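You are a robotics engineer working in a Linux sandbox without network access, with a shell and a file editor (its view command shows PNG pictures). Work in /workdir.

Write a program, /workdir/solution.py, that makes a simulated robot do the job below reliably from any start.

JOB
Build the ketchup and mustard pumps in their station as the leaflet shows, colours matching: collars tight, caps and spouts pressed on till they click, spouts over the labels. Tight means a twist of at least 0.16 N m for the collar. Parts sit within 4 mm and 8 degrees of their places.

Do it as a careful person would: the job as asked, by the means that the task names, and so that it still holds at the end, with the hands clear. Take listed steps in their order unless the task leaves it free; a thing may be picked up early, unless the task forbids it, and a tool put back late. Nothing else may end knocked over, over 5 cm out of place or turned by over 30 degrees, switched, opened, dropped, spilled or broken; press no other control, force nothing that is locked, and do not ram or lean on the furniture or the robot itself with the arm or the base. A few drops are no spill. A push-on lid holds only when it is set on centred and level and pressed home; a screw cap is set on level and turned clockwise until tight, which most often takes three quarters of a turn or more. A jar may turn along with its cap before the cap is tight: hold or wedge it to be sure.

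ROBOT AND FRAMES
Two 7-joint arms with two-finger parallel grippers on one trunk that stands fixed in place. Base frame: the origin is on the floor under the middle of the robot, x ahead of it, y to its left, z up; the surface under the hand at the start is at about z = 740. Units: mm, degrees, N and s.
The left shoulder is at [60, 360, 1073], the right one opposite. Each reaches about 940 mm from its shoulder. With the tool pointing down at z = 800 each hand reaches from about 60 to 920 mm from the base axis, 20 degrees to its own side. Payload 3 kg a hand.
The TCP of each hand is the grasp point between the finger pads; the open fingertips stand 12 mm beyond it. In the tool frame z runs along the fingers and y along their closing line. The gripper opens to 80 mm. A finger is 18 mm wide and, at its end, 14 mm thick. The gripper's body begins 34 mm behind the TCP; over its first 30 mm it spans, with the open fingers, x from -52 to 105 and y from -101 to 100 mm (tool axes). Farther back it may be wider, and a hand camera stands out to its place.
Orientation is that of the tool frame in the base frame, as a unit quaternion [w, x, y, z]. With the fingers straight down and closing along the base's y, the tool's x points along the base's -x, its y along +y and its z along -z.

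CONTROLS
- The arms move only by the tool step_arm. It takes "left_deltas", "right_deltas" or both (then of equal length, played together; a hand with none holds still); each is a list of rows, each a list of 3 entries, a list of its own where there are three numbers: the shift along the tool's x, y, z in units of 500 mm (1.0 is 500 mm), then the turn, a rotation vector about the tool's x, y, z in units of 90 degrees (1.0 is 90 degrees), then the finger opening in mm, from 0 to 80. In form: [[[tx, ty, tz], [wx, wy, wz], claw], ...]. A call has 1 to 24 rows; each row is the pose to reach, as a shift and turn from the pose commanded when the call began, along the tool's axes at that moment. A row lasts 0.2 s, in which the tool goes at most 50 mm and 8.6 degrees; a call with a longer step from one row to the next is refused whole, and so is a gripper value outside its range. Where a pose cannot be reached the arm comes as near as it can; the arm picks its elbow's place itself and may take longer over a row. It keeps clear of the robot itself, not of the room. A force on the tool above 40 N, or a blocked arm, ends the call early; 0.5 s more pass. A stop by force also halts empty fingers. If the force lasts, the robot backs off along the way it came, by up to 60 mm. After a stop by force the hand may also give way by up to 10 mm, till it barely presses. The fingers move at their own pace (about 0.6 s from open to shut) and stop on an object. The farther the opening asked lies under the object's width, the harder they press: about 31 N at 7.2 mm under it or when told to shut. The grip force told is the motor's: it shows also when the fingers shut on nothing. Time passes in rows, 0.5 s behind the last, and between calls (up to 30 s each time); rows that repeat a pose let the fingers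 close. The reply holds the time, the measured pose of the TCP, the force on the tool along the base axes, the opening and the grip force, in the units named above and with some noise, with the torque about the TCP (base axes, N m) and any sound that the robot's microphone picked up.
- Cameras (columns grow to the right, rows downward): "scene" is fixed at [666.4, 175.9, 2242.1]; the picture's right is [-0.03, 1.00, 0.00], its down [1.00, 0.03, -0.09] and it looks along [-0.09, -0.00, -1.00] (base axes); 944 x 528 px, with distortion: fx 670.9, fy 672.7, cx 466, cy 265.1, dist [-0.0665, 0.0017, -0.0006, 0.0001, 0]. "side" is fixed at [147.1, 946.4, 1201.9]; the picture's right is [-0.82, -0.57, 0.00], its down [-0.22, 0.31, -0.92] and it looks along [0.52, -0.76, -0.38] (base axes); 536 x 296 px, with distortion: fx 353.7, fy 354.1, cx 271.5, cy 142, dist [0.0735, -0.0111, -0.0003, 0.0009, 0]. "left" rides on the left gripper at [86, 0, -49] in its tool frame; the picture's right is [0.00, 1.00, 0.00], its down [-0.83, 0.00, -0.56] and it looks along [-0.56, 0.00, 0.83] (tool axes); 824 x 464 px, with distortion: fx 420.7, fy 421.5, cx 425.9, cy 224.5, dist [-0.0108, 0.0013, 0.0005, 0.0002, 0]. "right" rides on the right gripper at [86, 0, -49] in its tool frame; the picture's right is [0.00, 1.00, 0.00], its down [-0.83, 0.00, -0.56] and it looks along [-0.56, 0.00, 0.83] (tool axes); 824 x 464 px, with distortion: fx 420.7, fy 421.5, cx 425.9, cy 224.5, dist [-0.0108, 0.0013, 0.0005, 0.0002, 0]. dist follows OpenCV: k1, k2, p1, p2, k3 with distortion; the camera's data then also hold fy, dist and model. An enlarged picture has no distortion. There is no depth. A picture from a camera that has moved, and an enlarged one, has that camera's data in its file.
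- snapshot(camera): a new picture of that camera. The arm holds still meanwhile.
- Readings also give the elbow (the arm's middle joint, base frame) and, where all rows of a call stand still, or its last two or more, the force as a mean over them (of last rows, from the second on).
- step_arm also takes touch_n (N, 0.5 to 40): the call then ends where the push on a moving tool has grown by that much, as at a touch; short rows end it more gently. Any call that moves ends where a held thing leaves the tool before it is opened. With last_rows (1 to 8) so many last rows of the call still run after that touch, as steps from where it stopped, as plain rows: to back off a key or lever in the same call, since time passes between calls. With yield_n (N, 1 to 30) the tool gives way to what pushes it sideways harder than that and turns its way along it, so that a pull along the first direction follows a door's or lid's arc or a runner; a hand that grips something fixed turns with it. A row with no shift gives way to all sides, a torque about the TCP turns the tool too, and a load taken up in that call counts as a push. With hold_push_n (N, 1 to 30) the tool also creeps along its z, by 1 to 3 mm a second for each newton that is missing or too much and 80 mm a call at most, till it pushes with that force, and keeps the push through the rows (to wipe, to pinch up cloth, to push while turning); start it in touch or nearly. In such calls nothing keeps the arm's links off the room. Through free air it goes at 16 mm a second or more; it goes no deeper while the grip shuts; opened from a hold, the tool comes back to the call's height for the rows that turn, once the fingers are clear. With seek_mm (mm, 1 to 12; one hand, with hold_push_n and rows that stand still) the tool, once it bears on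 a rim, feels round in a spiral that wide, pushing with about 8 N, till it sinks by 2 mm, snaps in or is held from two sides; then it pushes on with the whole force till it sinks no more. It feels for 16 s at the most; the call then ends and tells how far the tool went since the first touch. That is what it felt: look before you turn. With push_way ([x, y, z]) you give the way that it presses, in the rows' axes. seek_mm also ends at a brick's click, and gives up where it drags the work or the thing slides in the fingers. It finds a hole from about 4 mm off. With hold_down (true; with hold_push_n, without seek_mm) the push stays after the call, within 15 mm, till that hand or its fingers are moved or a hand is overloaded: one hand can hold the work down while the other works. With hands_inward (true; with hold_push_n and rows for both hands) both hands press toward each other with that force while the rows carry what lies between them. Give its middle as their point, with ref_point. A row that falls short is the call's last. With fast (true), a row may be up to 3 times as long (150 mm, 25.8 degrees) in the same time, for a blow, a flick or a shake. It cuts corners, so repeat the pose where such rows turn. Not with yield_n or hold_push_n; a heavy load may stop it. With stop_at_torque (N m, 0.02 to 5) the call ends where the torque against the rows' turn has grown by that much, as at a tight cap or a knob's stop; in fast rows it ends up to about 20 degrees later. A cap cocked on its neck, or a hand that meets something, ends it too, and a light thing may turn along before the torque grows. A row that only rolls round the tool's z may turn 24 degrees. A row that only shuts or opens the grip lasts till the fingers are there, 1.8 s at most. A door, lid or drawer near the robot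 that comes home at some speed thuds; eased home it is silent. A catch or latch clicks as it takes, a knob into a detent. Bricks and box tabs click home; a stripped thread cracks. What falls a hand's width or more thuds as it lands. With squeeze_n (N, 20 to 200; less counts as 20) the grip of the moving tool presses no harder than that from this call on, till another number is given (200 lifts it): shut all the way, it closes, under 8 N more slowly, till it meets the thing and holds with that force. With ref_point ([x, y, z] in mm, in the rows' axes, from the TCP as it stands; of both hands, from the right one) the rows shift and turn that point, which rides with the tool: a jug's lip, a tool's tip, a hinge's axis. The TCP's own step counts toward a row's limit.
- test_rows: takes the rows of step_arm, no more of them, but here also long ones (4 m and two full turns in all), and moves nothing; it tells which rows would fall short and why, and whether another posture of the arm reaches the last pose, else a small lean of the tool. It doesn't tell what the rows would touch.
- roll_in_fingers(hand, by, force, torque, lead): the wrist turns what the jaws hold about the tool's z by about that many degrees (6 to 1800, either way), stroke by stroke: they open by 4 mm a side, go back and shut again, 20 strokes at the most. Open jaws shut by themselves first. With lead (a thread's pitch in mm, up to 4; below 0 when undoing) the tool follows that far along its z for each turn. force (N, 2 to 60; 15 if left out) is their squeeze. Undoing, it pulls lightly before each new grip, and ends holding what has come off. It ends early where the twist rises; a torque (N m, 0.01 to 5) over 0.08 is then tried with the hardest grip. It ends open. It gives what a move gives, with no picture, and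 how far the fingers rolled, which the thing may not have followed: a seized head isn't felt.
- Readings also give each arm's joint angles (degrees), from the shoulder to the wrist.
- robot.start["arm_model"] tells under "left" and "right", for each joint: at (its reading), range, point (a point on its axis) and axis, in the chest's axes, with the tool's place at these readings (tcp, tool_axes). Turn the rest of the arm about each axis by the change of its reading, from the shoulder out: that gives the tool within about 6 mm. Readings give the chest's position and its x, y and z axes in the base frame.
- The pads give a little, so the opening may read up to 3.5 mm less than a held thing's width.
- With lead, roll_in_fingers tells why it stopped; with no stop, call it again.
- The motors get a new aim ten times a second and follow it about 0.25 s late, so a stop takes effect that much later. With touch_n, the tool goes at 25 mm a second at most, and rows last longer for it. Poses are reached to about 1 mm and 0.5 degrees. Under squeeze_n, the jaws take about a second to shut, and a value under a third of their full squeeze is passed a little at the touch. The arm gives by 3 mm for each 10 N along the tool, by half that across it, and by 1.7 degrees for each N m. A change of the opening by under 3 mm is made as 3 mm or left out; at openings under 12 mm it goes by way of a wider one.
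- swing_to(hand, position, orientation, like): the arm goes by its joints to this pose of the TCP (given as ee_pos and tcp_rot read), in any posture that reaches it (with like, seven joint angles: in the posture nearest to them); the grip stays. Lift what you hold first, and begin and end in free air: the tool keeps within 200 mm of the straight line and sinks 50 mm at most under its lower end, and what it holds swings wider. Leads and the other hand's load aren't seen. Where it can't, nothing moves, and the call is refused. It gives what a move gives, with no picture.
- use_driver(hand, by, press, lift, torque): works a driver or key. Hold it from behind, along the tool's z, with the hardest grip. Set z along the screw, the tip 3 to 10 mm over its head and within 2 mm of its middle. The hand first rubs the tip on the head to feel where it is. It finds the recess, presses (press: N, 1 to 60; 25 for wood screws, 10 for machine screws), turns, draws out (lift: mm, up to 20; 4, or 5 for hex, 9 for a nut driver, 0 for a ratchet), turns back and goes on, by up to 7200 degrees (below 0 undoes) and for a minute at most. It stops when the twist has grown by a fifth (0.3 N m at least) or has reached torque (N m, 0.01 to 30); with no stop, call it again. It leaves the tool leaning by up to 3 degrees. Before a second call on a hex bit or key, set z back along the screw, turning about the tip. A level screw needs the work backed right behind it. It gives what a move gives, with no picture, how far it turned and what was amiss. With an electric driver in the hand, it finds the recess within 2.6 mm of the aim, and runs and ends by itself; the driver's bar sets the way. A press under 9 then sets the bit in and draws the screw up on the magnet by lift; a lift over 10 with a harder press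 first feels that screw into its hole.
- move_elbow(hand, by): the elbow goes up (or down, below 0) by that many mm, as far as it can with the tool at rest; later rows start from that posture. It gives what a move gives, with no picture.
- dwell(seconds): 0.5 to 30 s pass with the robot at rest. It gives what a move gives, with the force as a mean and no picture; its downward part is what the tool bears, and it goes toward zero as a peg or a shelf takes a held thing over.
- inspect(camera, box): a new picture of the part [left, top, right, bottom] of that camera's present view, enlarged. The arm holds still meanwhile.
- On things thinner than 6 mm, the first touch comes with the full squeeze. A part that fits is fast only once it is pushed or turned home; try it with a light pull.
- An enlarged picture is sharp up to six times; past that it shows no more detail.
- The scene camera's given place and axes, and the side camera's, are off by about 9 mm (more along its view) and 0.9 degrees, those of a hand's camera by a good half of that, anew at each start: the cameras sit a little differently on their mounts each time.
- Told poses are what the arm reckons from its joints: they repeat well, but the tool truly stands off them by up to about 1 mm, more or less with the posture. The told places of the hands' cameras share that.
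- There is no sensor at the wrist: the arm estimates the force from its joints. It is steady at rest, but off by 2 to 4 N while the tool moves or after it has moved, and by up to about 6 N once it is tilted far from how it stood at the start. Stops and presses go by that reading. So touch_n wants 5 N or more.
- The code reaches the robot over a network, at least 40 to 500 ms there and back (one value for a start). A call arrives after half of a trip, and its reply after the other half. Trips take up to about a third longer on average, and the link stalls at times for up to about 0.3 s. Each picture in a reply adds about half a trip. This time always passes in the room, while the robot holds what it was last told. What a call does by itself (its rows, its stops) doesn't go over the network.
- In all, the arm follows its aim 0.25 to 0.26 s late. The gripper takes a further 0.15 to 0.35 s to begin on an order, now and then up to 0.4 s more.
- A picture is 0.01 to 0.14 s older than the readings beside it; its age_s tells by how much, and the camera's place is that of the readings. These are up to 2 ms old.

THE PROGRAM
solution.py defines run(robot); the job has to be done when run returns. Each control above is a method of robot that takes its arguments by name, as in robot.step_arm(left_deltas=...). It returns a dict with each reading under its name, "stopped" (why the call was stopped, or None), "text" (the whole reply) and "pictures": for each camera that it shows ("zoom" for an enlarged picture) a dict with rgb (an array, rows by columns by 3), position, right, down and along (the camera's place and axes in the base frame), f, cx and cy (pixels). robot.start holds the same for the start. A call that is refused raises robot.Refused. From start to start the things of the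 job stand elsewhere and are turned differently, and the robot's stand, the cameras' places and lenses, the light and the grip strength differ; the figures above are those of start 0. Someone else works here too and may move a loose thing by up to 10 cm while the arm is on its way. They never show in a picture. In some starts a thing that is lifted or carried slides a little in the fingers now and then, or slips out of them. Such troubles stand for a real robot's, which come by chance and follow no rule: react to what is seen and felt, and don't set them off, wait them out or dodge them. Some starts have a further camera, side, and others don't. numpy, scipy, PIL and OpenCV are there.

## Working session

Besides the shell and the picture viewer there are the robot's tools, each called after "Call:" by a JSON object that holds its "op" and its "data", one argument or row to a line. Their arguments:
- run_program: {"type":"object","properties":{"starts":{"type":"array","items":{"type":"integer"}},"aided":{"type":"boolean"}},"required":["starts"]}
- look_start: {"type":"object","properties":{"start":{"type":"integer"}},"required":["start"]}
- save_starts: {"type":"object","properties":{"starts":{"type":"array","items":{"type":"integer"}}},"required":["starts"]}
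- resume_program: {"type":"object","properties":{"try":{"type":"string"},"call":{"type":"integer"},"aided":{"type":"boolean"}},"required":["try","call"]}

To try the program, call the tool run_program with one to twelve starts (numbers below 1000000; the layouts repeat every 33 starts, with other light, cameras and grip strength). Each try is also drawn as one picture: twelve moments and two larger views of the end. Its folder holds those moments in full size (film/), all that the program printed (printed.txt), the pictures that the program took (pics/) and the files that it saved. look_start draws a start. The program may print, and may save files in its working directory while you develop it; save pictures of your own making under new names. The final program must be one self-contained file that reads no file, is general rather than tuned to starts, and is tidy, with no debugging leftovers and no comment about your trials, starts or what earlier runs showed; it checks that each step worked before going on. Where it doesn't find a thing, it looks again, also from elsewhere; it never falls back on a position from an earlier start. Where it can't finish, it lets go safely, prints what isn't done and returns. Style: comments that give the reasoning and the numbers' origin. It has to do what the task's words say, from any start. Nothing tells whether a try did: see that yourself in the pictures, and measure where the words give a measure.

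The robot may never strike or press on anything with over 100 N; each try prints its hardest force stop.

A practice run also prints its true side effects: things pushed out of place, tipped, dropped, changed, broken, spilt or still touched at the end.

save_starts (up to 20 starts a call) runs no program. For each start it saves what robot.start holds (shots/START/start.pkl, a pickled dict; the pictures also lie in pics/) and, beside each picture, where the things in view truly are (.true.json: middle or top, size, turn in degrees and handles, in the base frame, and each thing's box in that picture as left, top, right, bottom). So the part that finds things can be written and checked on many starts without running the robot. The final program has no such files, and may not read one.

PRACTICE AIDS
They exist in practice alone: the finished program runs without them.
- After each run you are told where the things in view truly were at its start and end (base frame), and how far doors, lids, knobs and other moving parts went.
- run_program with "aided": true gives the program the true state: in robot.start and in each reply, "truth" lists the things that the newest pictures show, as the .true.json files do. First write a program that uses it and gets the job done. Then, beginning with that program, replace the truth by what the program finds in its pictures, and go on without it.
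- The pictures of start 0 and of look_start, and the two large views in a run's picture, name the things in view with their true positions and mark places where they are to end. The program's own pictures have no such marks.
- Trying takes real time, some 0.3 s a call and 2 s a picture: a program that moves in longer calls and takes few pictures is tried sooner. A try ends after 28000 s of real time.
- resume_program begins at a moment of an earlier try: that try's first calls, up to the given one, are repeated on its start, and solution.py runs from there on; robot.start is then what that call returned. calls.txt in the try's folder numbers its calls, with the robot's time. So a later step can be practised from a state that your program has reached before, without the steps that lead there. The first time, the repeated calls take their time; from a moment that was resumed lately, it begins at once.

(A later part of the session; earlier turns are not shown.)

```bash
cd /workdir && ls && wc -l src/*.py
```

```text
__pycache__
build.py
calib_t.py
chk_hand.py
dev.py
exp.py
exp2.py
kin.py
meas.py
mods.py
mont.py
pics
rect.py
runs
sf2.py
shapefit.py
shots
show.py
solution.py
src
start0
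sv.py
t1.py
t_cal.py
t_find.py
t_views.py
tf.sh
tl.py
tmp
  103 src/a_geometry.py
  101 src/b_kinematics.py
  118 src/c_solids.py
   68 src/d_shapes.py
  112 src/e_views.py
  120 src/f_fitting.py
  173 src/g_finding.py
   66 src/h_calibration.py
  186 src/i_arm.py
   50 src/j_cell.py
 1097 total
```

```bash
cd /workdir && cat src/a_geometry.py src/b_kinematics.py src/c_solids.py src/d_shapes.py
```

```text
import heapq
import re
from contextlib import suppress
from functools import lru_cache
from types import SimpleNamespace

import cv2
import numpy as np
from scipy.ndimage import gaussian_filter, map_coordinates
from scipy.optimize import least_squares, minimize
from scipy.spatial.transform import Rotation

# ----------------------------------------------------------------------------------------------
# Geometry. A pose is a 4 x 4 matrix in mm; angles are degrees unless a name says otherwise.
# ----------------------------------------------------------------------------------------------

X, Y, Z = np.eye(3)


def unit(v):
    v = np.asarray(v, float)
    return v / np.maximum(np.linalg.norm(v, axis=-1, keepdims=True), 1e-12)


def pose(rotation=np.eye(3), position=(0, 0, 0)):
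    T = np.zeros(np.broadcast_shapes(np.shape(rotation)[:-2], np.shape(position)[:-1]) + (4, 4))
    T[..., :3, :3], T[..., :3, 3], T[..., 3, 3] = rotation, position, 1
    return T


def shift(*offset):
    return pose(position=offset if len(offset) == 3 else offset[0])


def spin(axis, radians):
    """Rotation matrices about one unit axis (Rodrigues' formula)."""
    K = np.array([[0, -axis[2], axis[1]], [axis[2], 0, -axis[0]], [-axis[1], axis[0], 0]])
    radians = np.asarray(radians, float)[..., None, None]
    return np.eye(3) + np.sin(radians) * K + (1 - np.cos(radians)) * (K @ K)


def turn(axis, degrees, about=(0, 0, 0)):
    R = spin(unit(axis), np.radians(degrees))
    return pose(R, about - R @ about)


def inverse(T):
    R = np.swapaxes(T[..., :3, :3], -1, -2)
    return pose(R, -(R @ T[..., :3, 3:])[..., 0])


def apply(T, points):
    return np.asarray(points, float) @ T[:3, :3].T + T[:3, 3]


def rotation_vector(T):
    return cv2.Rodrigues(np.ascontiguousarray(T[:3, :3]))[0][:, 0]


def twist(vector, position=(0, 0, 0)):
    """The pose with this rotation vector (radians) and position."""
    return pose(cv2.Rodrigues(np.array(vector, float))[0], position)


def angle_between(a, b):
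    return np.degrees(np.arccos(np.clip(np.sum(unit(a) * unit(b), -1), -1, 1)))


def apart(A, B):
    """Distance and angle between two poses."""
    return np.linalg.norm(A[:3, 3] - B[:3, 3]), np.degrees(np.linalg.norm(rotation_vector(inverse(A) @ B)))


def between(A, B, step_mm, step_degrees):
    """Evenly spaced poses on the straight way from A (left out) to B."""
    distance, angle = apart(A, B)
    count = int(max(1, np.ceil(distance / step_mm), np.ceil(angle / step_degrees)))
    D = inverse(A) @ B
    return [A @ twist(rotation_vector(D) * k / count, D[:3, 3] * k / count) for k in range(1, count + 1)]


def aligned(T, direction):
    """T turned about its origin, by the shortest way, until its z axis has that direction."""
    axis = np.cross(T[:3, 2], direction)
    axis = axis if np.linalg.norm(axis) > 1e-9 else T[:3, 0]
    return turn(axis, angle_between(T[:3, 2], direction), T[:3, 3]) @ T


def heading(vector):
    return np.degrees(np.arctan2(vector[1], vector[0]))


def wrap(degrees):
    return (degrees + 180) % 360 - 180


# Fingers down, closing along the base's y, the camera on the robot's side.
DOWN = pose(np.diag([-1.0, 1.0, -1.0]))


def leaning(position, azimuth, lean):
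    """Tool pose whose wrist leans towards that azimuth; a positive lean raises the camera's side."""
    return shift(position) @ turn(Z, azimuth) @ turn(Y, lean) @ DOWN
# ----------------------------------------------------------------------------------------------
# Arm kinematics, from the model that the robot gives. Joint angles are radians here.
# ----------------------------------------------------------------------------------------------


def swept_angle(axis, a, b):
    """The turn about the axis that brings a towards b."""
    return np.arctan2(np.cross(a, b) @ axis, np.sum(a * b, -1) - (a @ axis) * (b @ axis))


def turns_for(axis, vector, onto, value):
    """Both turns of the vector about the axis after which its part along `onto` has that value."""
    fixed = (vector @ axis) * (axis @ onto)
    a, b = vector @ onto - fixed, np.cross(axis, vector) @ onto
    with np.errstate(invalid="ignore", divide="ignore"):
        spread = np.arccos((value - fixed) / np.hypot(a, b))
    return np.arctan2(b, a) + np.stack([spread, -spread])


def rotated(R, v):
    return (R @ v[..., None])[..., 0]


class Chain:
    def __init__(self, start, side):
        model = start["arm_model"][side]
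        chest = pose(np.array(start["chest axes"]).T, start["chest position"])
        self.zero = np.radians(model["at"])
        self.low, self.high = np.radians(model["range"]).T
        self.points = apply(chest, model["point"])
        self.axes = unit(np.array(model["axis"]) @ chest[:3, :3].T)
        self.tool = chest @ pose(Rotation.from_matrix(np.array(model["tool_axes"]).T).as_matrix(), model["tcp"])

    def forward(self, q):
        """Tool pose, and each joint's point and axis, for one posture or an array of them."""
        T, points, axes = pose(position=np.zeros(q.shape[:-1] + (3,))), [], []
        for i, (point, axis) in enumerate(zip(self.points, self.axes)):
            points.append(T[..., :3, :3] @ point + T[..., :3, 3])
            axes.append(T[..., :3, :3] @ axis)
            R = spin(axis, q[..., i] - self.zero[i])
            T = T @ pose(R, point - R @ point)
        return T @ self.tool, np.stack(points, -2), np.stack(axes, -2)

    def room(self, q):
        """Degrees left to the nearest joint limit."""
        return np.degrees(np.minimum(q - self.low, self.high - q).min(-1))

    def postures(self, T):
        """Postures that reach T, the most comfortable first.

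        With the last joint chosen the rest is closed form: the shoulder-to-wrist distance gives the
        elbow, the shoulder's place as seen from the hand gives the wrist, and what is left of the
        rotation gives the three shoulder joints.
        """
        axes, shoulder, elbow, wrist, flange = self.axes, *self.points[[0, 3, 4, 6]]
        motion = T @ inverse(self.tool)
        t7 = np.arange(self.low[6], self.high[6], np.radians(3)) - self.zero[6]
        seen = spin(axes[6], t7) @ (apply(inverse(motion), shoulder) - flange) + flange - wrist
        fore, upper = wrist - elbow, shoulder - elbow
        t4 = turns_for(axes[3], fore, upper, (fore @ fore + upper @ upper - np.sum(seen ** 2, -1)) / 2)
        t4 = np.fmax(*np.radians(wrap(np.degrees(t4 + self.zero[3])))) - self.zero[3]
        unbent = spin(axes[3], -t4) @ upper - fore
        t6 = turns_for(axes[5], seen, axes[4], unbent @ axes[4])
        t5 = swept_angle(axes[4], rotated(spin(axes[5], t6), seen), unbent)
        outer = spin(axes[3], t4) @ spin(axes[4], t5) @ spin(axes[5], t6) @ spin(axes[6], t7)
        inner = motion[:3, :3] @ np.swapaxes(outer, -1, -2)
        t2 = turns_for(axes[1], axes[2], axes[0], inner @ axes[2] @ axes[0])
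        t1 = swept_angle(axes[0], spin(axes[1], t2) @ axes[2], inner @ axes[2])
        t3 = swept_angle(axes[2], axes[1], rotated(spin(axes[1], -t2) @ spin(axes[0], -t1), inner @ axes[1]))
        q = np.stack(np.broadcast_arrays(t1, t2, t3, t4, t5, t6, t7), -1).reshape(-1, 7) + self.zero
        q = q[np.isfinite(q).all(1)]
        q = (q - self.low) % (2 * np.pi) + self.low
        # Keep to the family of postures with the upper arm ahead of the trunk and the wrist unflipped:
        # between these the joints have short ways.
        q = q[(self.room(q) > 4) & (np.abs(q[:, [0, 2, 4]]) < np.radians([115, 115, 135])).all(1)]
        return q[np.argsort(self.strain(q))]

    def strain(self, q):
        """Grows with a swung-out elbow, a twisted forearm, a stretched arm and joints near their ends."""
        degrees = np.degrees(q)
        near_end = np.maximum(0, 1 - np.degrees(np.minimum(q - self.low, self.high - q)) / 25)
        stretched = np.maximum(0, 1 - (degrees[..., 3] - 27) / 30)
        return np.sum((degrees[..., [0, 2, 4]] / [110, 110, 130]) ** 2, -1) + 3 * np.sum(near_end ** 2, -1) + 2 * stretched ** 2

    def follow(self, q, poses):
        """The postures on a way of closely spaced poses, as far as the joints can go with room to spare."""
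        postures = []
        for T in poses:
            for _ in range(12):
                F, points, axes = self.forward(q)
                # 300 mm weigh as much as one radian.
                error = np.r_[(T[:3, 3] - F[:3, 3]) / 300, rotation_vector(T @ inverse(F))]
                if np.linalg.norm(error) < 1e-3:
                    break
                J = np.vstack([np.cross(axes, F[:3, 3] - points).T / 300, axes.T])
                q = q + J.T @ np.linalg.solve(J @ J.T + 1e-3 * np.eye(6), error)
            # At 27 degrees the elbow is stretched out.
            if np.linalg.norm(error) > 2e-3 or self.room(q) < 4 or q[3] < np.radians(32):
                break
            postures.append(q)
        return postures
# ----------------------------------------------------------------------------------------------
# Solids. Every shape is a few convex pieces; a piece is a stack of rings of corner points.
# ----------------------------------------------------------------------------------------------


def circle(centre, axis, radius, count=32):
    axis = unit(axis)
    u = unit(np.cross(Y if abs(axis[0]) > 0.9 else X, axis))
    return centre + radius * spin(axis, np.arange(count) * 2 * np.pi / count) @ u


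def lathe(*profile, at=(0, 0)):
    """A round piece along z, from pairs of height and radius."""
    return np.array([circle(np.array([*at, z]), Z, radius) for z, radius in profile])


def slab(*profile):
    """A four-sided piece along z, from triples of height, x range and y range."""
    return np.array([[[x[0], y[0], z], [x[1], y[0], z], [x[1], y[1], z], [x[0], y[1], z]] for z, x, y in profile], float)


def box(x, y, z):
    return slab((z[0], x, y), (z[1], x, y))


def pipe(path, radius):
    """The pieces of a tube along a line of points."""
    path = np.array(path, float)
    ways = unit(np.diff(path, axis=0))
    rings = [circle(p, way, radius, 16) for p, way in zip(path, [ways[0], *(ways[:-1] + ways[1:]), ways[-1]])]
    return [np.array(pair) for pair in zip(rings, rings[1:])]


def bounding_planes(piece):
    """Sixteen planes round the piece and one at each end, as rows of normal and offset."""
    axis = unit(np.cross(piece[0, 1] - piece[0, 0], piece[0, 2] - piece[0, 1]))
    axis = axis * np.sign(axis @ (piece[-1].mean(0) - piece[0].mean(0)))
    outward = spin(axis, np.arange(16) * np.pi / 8) @ unit(piece[0, 1] - piece[0, 0])
    first, last = (piece[0] @ outward.T).max(0), (piece[-1] @ outward.T).max(0)
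    length = axis @ (piece[-1].mean(0) - piece[0].mean(0))
    taper = (last - first) / length * (len(piece) == 2)
    normals = np.vstack([unit(outward - taper[:, None] * axis), axis, -axis])
    return np.c_[normals, -(piece.reshape(-1, 3) @ normals.T).max(0)]


def evenly(line, spacing):
    """Points along a line of points, no farther apart than the spacing."""
    way = np.r_[0, np.cumsum(np.linalg.norm(np.diff(line, axis=0), axis=1))]
    steps = np.linspace(0, way[-1], int(np.ceil(way[-1] / spacing)) + 1)
    return np.stack([np.interp(steps, way, column) for column in line.T], 1)


class Solid:
    def __init__(self, *pieces, planes=None):
        self.pieces = pieces
        self.planes = np.array([bounding_planes(p) for p in pieces]).reshape(-1, 18, 4) if planes is None else planes
        self.low = np.array([p.min((0, 1)) for p in pieces]).reshape(-1, 3)
        self.high = np.array([p.max((0, 1)) for p in pieces]).reshape(-1, 3)

    def at(self, T):
        return Solid(*(apply(T, p) for p in self.pieces), planes=self.planes @ inverse(T))

    def __add__(self, other):
        return Solid(*self.pieces, *other.pieces, planes=np.concatenate([self.planes, other.planes]))

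    def skin(self, spacing):
        """Points all over the surface."""
        points = []
        for piece in self.pieces:
            ends = piece[[0, -1]].mean(1, keepdims=True) + 0 * piece[:1]
            rings = np.concatenate([ends[:1], piece, ends[1:]])
            for a, b in zip(rings, rings[1:]):
                for t in np.linspace(0, 1, int(np.linalg.norm(b - a, axis=1).max() / spacing) + 2):
                    ring = a + t * (b - a)
                    edges = zip(ring, np.roll(ring, 1, 0)) if len(ring) == 4 else [[*ring, ring[0]]]
                    points += [evenly(np.array(edge), spacing) for edge in edges]
        points = np.vstack(points)
        # Where points crowd, the outermost one of each small cell is enough.
        points = points[np.argsort(-np.linalg.norm(points - points.mean(0), axis=1))]
        return points[np.unique(np.round(points / (0.7 * spacing)), axis=0, return_index=True)[1]]

    def near(self, low, high):
        return self.planes[(self.low < high).all(1) & (self.high > low).all(1)]

    def distances(self, points, reach=12):
        """How far each point lies outside the solid (below 0: inside), up to `reach`."""
        planes = self.near(points.min(0) - reach, points.max(0) + reach)
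        if not len(planes):
            return np.full(len(points), float(reach))
        return np.minimum((planes[..., :3] @ points.T + planes[..., 3:]).max(1).min(0), reach)

    def hides(self, eye, points, slack=0.0):
        """Whether the line of sight to each point passes through a piece that is grown by `slack`."""
        planes = self.near(np.minimum(points.min(0), eye) - slack, np.maximum(points.max(0), eye) + slack)
        start = (planes[..., :3] @ eye + planes[..., 3] - slack)[..., None]
        rate = planes[..., :3] @ (points - eye).T + 1e-9
        crossing = -start / rate
        enters, leaves = np.where(rate < 0, crossing, 0).max(1), np.where(rate > 0, crossing, 1).min(1)
        return (np.maximum(enters, 0) < np.minimum(leaves, 1)).any(0)


def fingers(opening):
    """The task gives the fingertips; behind the pads the pictures show the fingers flaring outward."""
    inner = opening / 2
    tip = box((-9, 9), (inner, inner + 14), (-7, 12))
    root = slab((-35, (-11, 11), (inner, inner + 27)), (-22, (-11, 11), (inner, inner + 27)))
    flare = slab((-22, (-11, 11), (inner, inner + 26)), (-7, (-9.5, 9.5), (inner, inner + 15)))
    return Solid(*(piece * [1, side, 1] for piece in (tip, root, flare) for side in (1, -1)))


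# The hand behind the fingers, as the other hand's camera shows it: palm, plug box, camera, its stalk,
# flange, and the knob and cable beside the flange.
HAND = Solid(slab((-100, (-31, 31), (-102, 102)), (-34, (-19, 19), (-102, 102))),
             box((-53, -20), (-18, 18), (-78, -38)),
             apply(shift(93, 0, -60) @ turn(Y, -34), box((-14, 14), (-14, 14), (-14, 14))),
             *pipe([(25, 0, -92), (90, 0, -62)], 6),
             lathe((-160, 46), (-100, 46)),
             box((-22, 22), (-92, 92), (-138, -100)))
# ----------------------------------------------------------------------------------------------
# The things of the job, as measured in enlarged pictures. A part's z is up when it is built in.
# ----------------------------------------------------------------------------------------------

TABLE = 740
COLOURS = ("red", "yellow")

# The station's origin is the middle of its top; the labels are on its -y side.
STATION_TOP = TABLE + 95
WELLS = {"red": -66, "yellow": 66}
STATION = Solid(box((-132, 132), (-62, -50), (-95, 0)), box((-132, 132), (50, 62), (-95, 0)),
                *(box(x, (-50, 50), (-95, 0)) for x in ((-132, -116), (-16, 16), (116, 132))))

# The left rack, from the middle of its plate's top; the right one is its mirror image.
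RACK_TOP = TABLE + 8
RACK_PLATE = box((-140, 140), (-120, 120), (-8, 0))
RACK_FITTINGS = [box((19, 131), (y - 2.5, y + 2.5), (0, 89)) for y in (-3.5, 101.5)] + [
    lathe((0, radius), (height, radius), at=at) for at, radius, height in
    (((-105, -80), 8.5, 4), ((-45, -80), 8.5, 4), ((25, -75.5), 6.5, 16), ((95, -75.5), 17, 10), ((-45, 69.5), 11, 12))]

# A pump body's origin is the middle of its plate's top. Both necks end 18 mm above it.
BARREL, OUTLET, NECK = shift(0, 17, 0), shift(0, -33, 0), 18


class Kind:
    """A kind of part.

    shown: the solid that shows its shade; steel: the bare steel on a coloured part.
    grips: the round places to grip it by, as place of the axis, width, lowest and highest z.
    spins: the turns about z that change its outline; alike: poses with nearly the same outline, and
    marks: points on necks and holes that tell these apart.
    """

    def __init__(self, name, shown, grips, steel=Solid(), spins=(0,), alike=(), marks=np.zeros((1, 3))):
        self.name, self.shown, self.steel, self.solid, self.grips = name, shown, steel, shown + steel, grips
        self.spins, self.alike, self.marks = spins, alike, marks
        self.middle = (shown.low[0] + shown.high[0]) / 2


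def rod(radius, low, high, at=(0, 0)):
    return lathe((low, radius), (high, radius), at=at)


def mouth(radius, z, at=(0, 0)):
    return circle(np.array([*at, z]), Z, radius, 6)


BODY = Kind("body",
            Solid(box((-56, 56), (-56, 56), (-4, 0)), slab((-11, (-47, 47), (-47, 47)), (-4, (-49.5, 49.5), (-49.5, 49.5)))),
            [((0, 17), 31, 0, 18), ((0, 17), 30, -85, -11)],
            Solid(rod(15.5, 0, NECK, (0, 17)), rod(11.5, 0, NECK, (0, -33)), rod(15, -85, -11, (0, 17)),
                  *pipe([(0, -33, -11), (0, -33, -70), (0, 3, -76)], 5)),
            spins=(0, 22, 45, 67),
            alike=[turn(Z, spin) @ turn(X, flip, (0, 0, -2)) for spin in (0, 90, 180, 270) for flip in (0, 180)][1:],
            marks=np.vstack([mouth(12, NECK, (0, 17)), mouth(9.5, NECK, (0, -33)), mouth(8, -50, (0, 17)), mouth(8, -80, (0, 17))]))
BALL = Kind("ball", Solid(lathe(*((7 * np.sin(a), 7 * np.cos(a)) for a in np.radians(np.arange(-80, 81, 20))))), [((0, 0), 14, 0, 0)])
SPRING = Kind("spring", Solid(rod(10.75, -35, 35)), [((0, 0), 21.5, -33, 33)])
PLUNGER = Kind("plunger", Solid(rod(5, 13.5, 75), rod(11.75, 0, 13.5)), [((0, 0), 10, 14, 74), ((0, 0), 23.5, 1, 13)])
COLLAR = Kind("collar", Solid(rod(21, 0, 18)), [((0, 0), 42, 0, 18)], alike=[turn(X, 180, (0, 0, 9))], marks=mouth(2, 18.3))
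CAP = Kind("cap", Solid(lathe((0, 18), (18.5, 18), (20.3, 13), (21.5, 7), (22, 1))), [((0, 0), 36, 0, 18)],
           alike=[turn(X, 180, (0, 0, 10))], marks=mouth(2, -0.3))
SPOUT = Kind("spout",
             Solid(lathe((0, 15), (19.5, 15), (25.5, 8.5)),
                   *pipe([(0, 0, 25), (0, 0, 38), (0, -2.5, 43), (0, -8, 45.3), (0, -53, 43.3), (0, -58.5, 40), (0, -62.4, 31)], 5)),
             [((0, 0), 30, 0, 19.5)], spins=range(0, 360, 30))

# The leaflet's stand, from the middle of its foot: a tent whose front leans back by 27 degrees.
LEAFLET = Solid(slab((0, (-98, 98), (-212, 212)), (285, (45, 60), (-212, 212))))
```

```bash
cd /workdir && cat src/e_views.py src/f_fitting.py
```

```text
# ----------------------------------------------------------------------------------------------
# Pictures. Only the hand cameras are used: they come close, and they can be calibrated.
# ----------------------------------------------------------------------------------------------

CAMERA = shift(86, 0, -49) @ pose(np.array([[0, 1, 0], [-0.829, 0, -0.559], [-0.559, 0, 0.829]]).T)


def ramp(values, low, high):
    return np.clip((values - low) / (high - low), 0, 1)


class View:
    def __init__(self, picture, side, tool, hands):
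        self.K = np.array([[picture["f"], 0, picture["cx"]], [0, picture.get("fy", picture["f"]), picture["cy"]], [0, 0, 1]])
        rgb = np.ascontiguousarray(picture["rgb"])
        self.size = rgb.shape[1::-1]
        maps = cv2.initUndistortRectifyMap(self.K, np.array(picture.get("dist", np.zeros(5))), None, self.K, self.size, cv2.CV_32FC1)
        self.rgb = cv2.remap(rgb, *maps, cv2.INTER_CUBIC, borderMode=cv2.BORDER_REPLICATE)
        self.side, self.tool, self.hands = side, tool, hands
        self.told = pose(np.array([picture[axis] for axis in ("right", "down", "along")]).T, picture["position"])
        self.shades = {}
        self.put(self.told)

    def put(self, T):
        self.pose, self.eye, self.P = T, T[:3, 3], self.K @ inverse(T)[:3]

    def mounted(self, error):
        """The camera's pose if it sits on its mount with this error (mm, and 1/300 radians)."""
        mount = self.tool @ CAMERA
        return mount @ twist(error[3:] / 300, error[:3]) @ np.linalg.inv(mount) @ self.told

    def project(self, points):
        """Pixels and depths."""
        p = points @ self.P[:, :3].T + self.P[:, 3]
        return p[..., :2] / np.maximum(p[..., 2:], 1), p[..., 2]

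    def covers(self, pixels, border=3):
        return ((pixels > border) & (pixels < np.array(self.size) - 1 - border)).all(-1)

    def rays(self, pixels):
        """Directions through the pixels, per mm of depth."""
        return np.concatenate([pixels, np.ones_like(pixels[..., :1])], -1) @ (self.pose[:3, :3] @ np.linalg.inv(self.K)).T

    def shade(self, name, place):
        """How surely each pixel shows red, yellow, the table's blue, dark, an edge, or steel near that place (1 to 255)."""
        per_mm = np.clip(round(2 * self.K[0, 0] / np.linalg.norm(place - self.eye)) / 2, 1, 6) if name == "steel" else 0
        if (name, per_mm) not in self.shades:
            r, g, b = cv2.split(cv2.GaussianBlur(self.rgb.astype(np.float32), (0, 0), 0.8))
            # Ratios hold in any light; the 12 grey levels quiet the grain in dark places.
            bright = np.maximum(np.maximum(r, g), b) + 12
            if name == "red":
                sure = ramp((r - np.maximum(g, b) - 0.9 * np.maximum(g - b, 0)) / bright, 0.04, 0.38)
            elif name == "yellow":
                sure = ramp((np.minimum(r, g) - b - 0.9 * np.maximum(r - g, 0)) / bright, 0.05, 0.27)
            elif name == "blue":
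                sure = ramp((b - r) / bright, 0.0, 0.2)
            elif name == "dark":
                sure = ramp(-bright, -160, -20)
            elif name == "edge":
                slope = np.hypot(cv2.Sobel(g, -1, 1, 0), cv2.Sobel(g, -1, 0, 1)) / 8
                sure = ramp(slope / (cv2.blur(g, (7, 7)) + 30), 0.012, 0.05)
            else:
                # Steel is a patch of fine glints, above the grain. Closing fills the gaps between a
                # spring's coils; opening then wipes out the thin lines that other things' edges leave.
                fine = np.abs(r - cv2.GaussianBlur(r, (0, 0), max(1.2, 0.6 * per_mm))) / (cv2.blur(r, (9, 9)) + 30)
                sure = ramp(fine - 3 * np.median(fine), 0.005, 0.025)
                for operation, mm in (cv2.MORPH_CLOSE, 5), (cv2.MORPH_OPEN, 7):
                    sure = cv2.morphologyEx(sure, operation, cv2.getStructuringElement(cv2.MORPH_ELLIPSE, (int(mm * per_mm) | 1,) * 2))
            self.shades[name, per_mm] = (1 + 254 * sure).astype(np.uint8)
        return self.shades[name, per_mm]


def lookup(image, pixels):
    return cv2.remap(image, pixels.astype(np.float32), None, cv2.INTER_LINEAR, borderMode=cv2.BORDER_REPLICATE).astype(np.float32)


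class Grid:
    """Cells in a box over the table."""

    def __init__(self, low, high, cell):
        self.low, self.cell = np.array(low, float), cell
        self.shape = tuple(((np.array(high) - low) // cell).astype(int) + 1)

    def places(self, cells):
        return self.low[:np.shape(cells)[-1]] + self.cell * np.asarray(cells)

    def cells(self, places):
        return np.round((places - self.low[:np.shape(places)[-1]]) / self.cell).astype(np.int32)

    def layer(self, view, image, z, known):
        """The image as thrown on the level z; 0 where the view doesn't reach or something known is in the way."""
        H = view.P @ [[0, self.cell, self.low[0]], [self.cell, 0, self.low[1]], [0, 0, z], [0, 0, 1]]
        layer = cv2.warpPerspective(image, H, self.shape[1::-1], flags=cv2.INTER_NEAREST | cv2.WARP_INVERSE_MAP)
        layer[H[2, 0] * np.arange(self.shape[1]) + H[2, 1] * np.arange(self.shape[0])[:, None] < -H[2, 2]] = 0
        for piece in (view.hands + known).pieces:
            corners = piece.reshape(-1, 3) - view.eye
            level = z - view.eye[2]
            if corners[:, 2].max() > level + 1:
                shadow = view.eye[:2] + corners[:, :2] * level / np.clip(corners[:, 2:], level, -5)
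                cv2.fillConvexPoly(layer, cv2.convexHull(self.cells(shadow)[:, ::-1].copy()), 0)
        return layer

    def vote(self, views, shade, known=Solid()):
        """The shade's mean (0 to 1) in each cell over the views that see it; half of that if one view alone does."""
        total, count = np.zeros(self.shape, np.uint16), np.zeros(self.shape, np.uint8)
        for view in views:
            below = view.eye + view.pose[:3, 2] * (view.eye[2] - TABLE) / max(-view.pose[2, 2], 0.5)
            for k in range(self.shape[2]):
                layer = self.layer(view, view.shade(shade, below), self.low[2] + k * self.cell, known)
                total[..., k] += layer
                count[..., k] += layer > 0
        return total / (np.float32(255) * np.maximum(count, 2))
# ----------------------------------------------------------------------------------------------
# Fitting a shape to pictures: its outline is drawn onto the border of its shade.
# ----------------------------------------------------------------------------------------------


def outline(view, solid, spacing):
    """Points on the solid's silhouette, and the outward directions there in the picture."""
    points, outward, owners, hulls = [], [], [], []
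    for k, piece in enumerate(solid.pieces):
        corners = piece.reshape(-1, 3)
        pixels = view.project(corners)[0]
        ring = cv2.convexHull(pixels.astype(np.float32), returnPoints=False)[:, 0]
        corners, pixels = corners[np.r_[ring, ring[0]]], pixels[np.r_[ring, ring[0]]]
        normals = unit(np.diff(pixels, axis=0)[:, ::-1] * [1, -1])
        way = np.r_[0, np.cumsum(np.linalg.norm(np.diff(corners, axis=0), axis=1))]
        steps = np.arange(spacing / 2, way[-1], spacing)
        points.append(np.stack([np.interp(steps, way, column) for column in corners.T], 1))
        outward.append(normals[np.searchsorted(way, steps) - 1])
        owners += [k] * len(steps)
        hulls.append((normals, np.sum(normals * pixels[:-1], 1)))
    points, outward = np.vstack(points), np.vstack(outward)
    pixels, depths = view.project(points)
    beside = pixels + outward * (view.K[0, 0] / np.maximum(depths, 1))[:, None]
    covered = [((beside @ normals.T - offsets).max(1) < 0) & (np.array(owners) != k) for k, (normals, offsets) in enumerate(hulls)]
    keep = ~np.any(covered, 0) & view.covers(pixels) & (depths > 20)
    return points[keep], outward[keep]


def borders(view, shade, points, outward, reach):
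    """For each point the border of the shade within `reach` mm: a plane through the eye, and how clear it is."""
    pixels, depths = view.project(points)
    per_mm = view.K[0, 0] / depths[:, None]
    step = np.maximum(reach * per_mm / 10, 0.5)
    offsets = np.arange(-13, 14)
    line = lookup(view.shade(shade, points[0]), pixels[:, None] + (offsets * step)[..., None] * outward[:, None]) / 255
    # A border is a fall of the shade over six steps; of two borders the nearer one counts for more.
    fall = line[:, :-6] - line[:, 6:]
    best = np.argmax(fall * np.exp(-(offsets[3:-3] * step / per_mm / reach) ** 2), 1)[:, None]
    drops = np.take_along_axis(np.maximum(-np.diff(line), 0), best + np.arange(6), 1) + 1e-6
    found = offsets[0] + best + 0.5 + (drops @ np.arange(6) / drops.sum(1))[:, None]
    planes = np.c_[outward, -np.sum(outward * (pixels + found * step * outward), 1)] @ view.P
    return planes / np.linalg.norm(planes[:, :3], axis=1, keepdims=True), ramp(np.take_along_axis(fall, best, 1)[:, 0], 0.15, 0.5)


def leeway(shifts, turns, frame=np.eye(4)):
    """How far a pose may be off, in mm along and degrees about the frame's axes, as weights."""
    weights = np.zeros((6, 6))
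    weights[:3, :3] = frame[:3, :3].T / np.broadcast_to(shifts, 3)[:, None]
    weights[3:, 3:] = frame[:3, :3].T / np.radians(np.broadcast_to(turns, 3))[:, None]
    return weights


def fit(kind, shade, T, views, weights, reaches=(8, 5, 3, 2), known=Solid()):
    """The pose near T that suits the views best, and the share of its outline that the views confirm."""
    first, share = T, 0.0
    spacing = np.ptp(np.r_[kind.shown.low, kind.shown.high], axis=0).max() / 20
    views = [view for view in views if view.covers(view.project(apply(T, kind.middle))[0], -0.2 * view.size[1])]
    for reach in reaches:
        shown, steel, sights = kind.shown.at(T), kind.steel.at(T), []
        for view in views:
            points, outward = outline(view, shown, spacing)
            if len(points):
                clear = ~(view.hands.hides(view.eye, points, 1.5) | known.hides(view.eye, points, -0.5) | steel.hides(view.eye, points, 1))
                if clear.sum() > 3:
                    sights.append((view, apply(inverse(T), points[clear]), outward[clear]))
        if not sights:
            return first, 0.0
        own = np.vstack([points for _, points, _ in sights])
        for _ in range(2):
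            planes, clarity = map(np.concatenate, zip(*(borders(view, shade, apply(T, points), outward, reach) for view, points, outward in sights)))
            for _ in range(3):
                points, centre = apply(T, own), apply(T, kind.middle)
                errors = np.sum(planes[:, :3] * points, 1) + planes[:, 3]
                # Neighbouring points err alike, so each is trusted to 1 mm only; strays count less and less.
                trust = np.sqrt(clarity) / (1 + (errors / (0.4 * reach)) ** 2)
                A = np.c_[planes[:, :3], np.cross(points - centre, planes[:, :3])] * trust[:, None]
                gone = np.r_[centre - apply(first, kind.middle), rotation_vector(T @ inverse(first))]
                change = -np.linalg.solve(A.T @ A + weights.T @ weights, A.T @ (trust * errors) + weights.T @ weights @ gone)
                T = shift(centre + change[:3]) @ twist(change[3:]) @ shift(-centre) @ T
        share = np.sum(clarity * ramp(-np.abs(errors), -1.8, -0.8)) / (len(errors) + 10)
    return T, share


def marks_seen(kind, shade, T, views, known):
    """From 1 if the part's bare marks show as gaps in its shade, to -1 if the shade covers them."""
    marks, shown, values = apply(T, kind.marks), kind.shown.at(T), []
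    for view in views:
        pixels = view.project(marks)[0]
        beyond = marks + 150 * unit(marks - view.eye)
        telling = view.covers(pixels) & shown.hides(view.eye, beyond, -1) & ~(shown + view.hands + known).hides(view.eye, marks)
        lit = ramp(lookup(view.rgb, pixels[None])[0].max(1), 30, 70)
        values.append((1 - lit * lookup(view.shade(shade, marks[0]), pixels[None])[0] / 127)[telling])
    return np.concatenate(values).sum() / (sum(map(len, values)) + len(marks))


def roundness(views, centres, known):
    """How sharp a border runs round the outline of a ball at each of these places, which lie close together.

    A polished ball has no shade of its own. Soft shadows change as much just outside the outline as across it.
    """
    scores, middle = [np.zeros(len(centres))], centres.mean(0)
    for view in views:
        ring = circle(np.zeros(3), middle - view.eye, 1)
        rim = middle + 7 * ring
        clear = view.covers(view.project(rim)[0], 12) & ~view.hands.hides(view.eye, rim, 2) & ~known.hides(view.eye, rim, -1)
        if clear.sum() > 20:
            step = max(0.6, np.linalg.norm(middle - view.eye) / view.K[0, 0])
            inner, outer, far = (lookup(view.rgb, view.project(centres[:, None] + (7 + k * step) * ring[clear])[0]) for k in (-1, 1, 3))
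            contrast = np.abs(inner - outer).sum(-1) - np.abs(outer - far).sum(-1)
            scores.append(np.clip(contrast / (outer.sum(-1) + 60) / 0.12, -0.3, 1).mean(1))
    return np.sum(scores, 0) / max(len(scores) - 1, 2)


def fit_ball(centre, views, known, reach):
    """The best place for a ball on the same level, and its roundness."""
    for span in reach, reach / 6:
        centres = centre + np.mgrid[-1:1:17j, -1:1:17j, 0:1].reshape(3, -1).T * span
        scores = roundness(views, centres, known)
        centre = centres[np.argmax(scores)]
    return shift(centre), scores.max()
```

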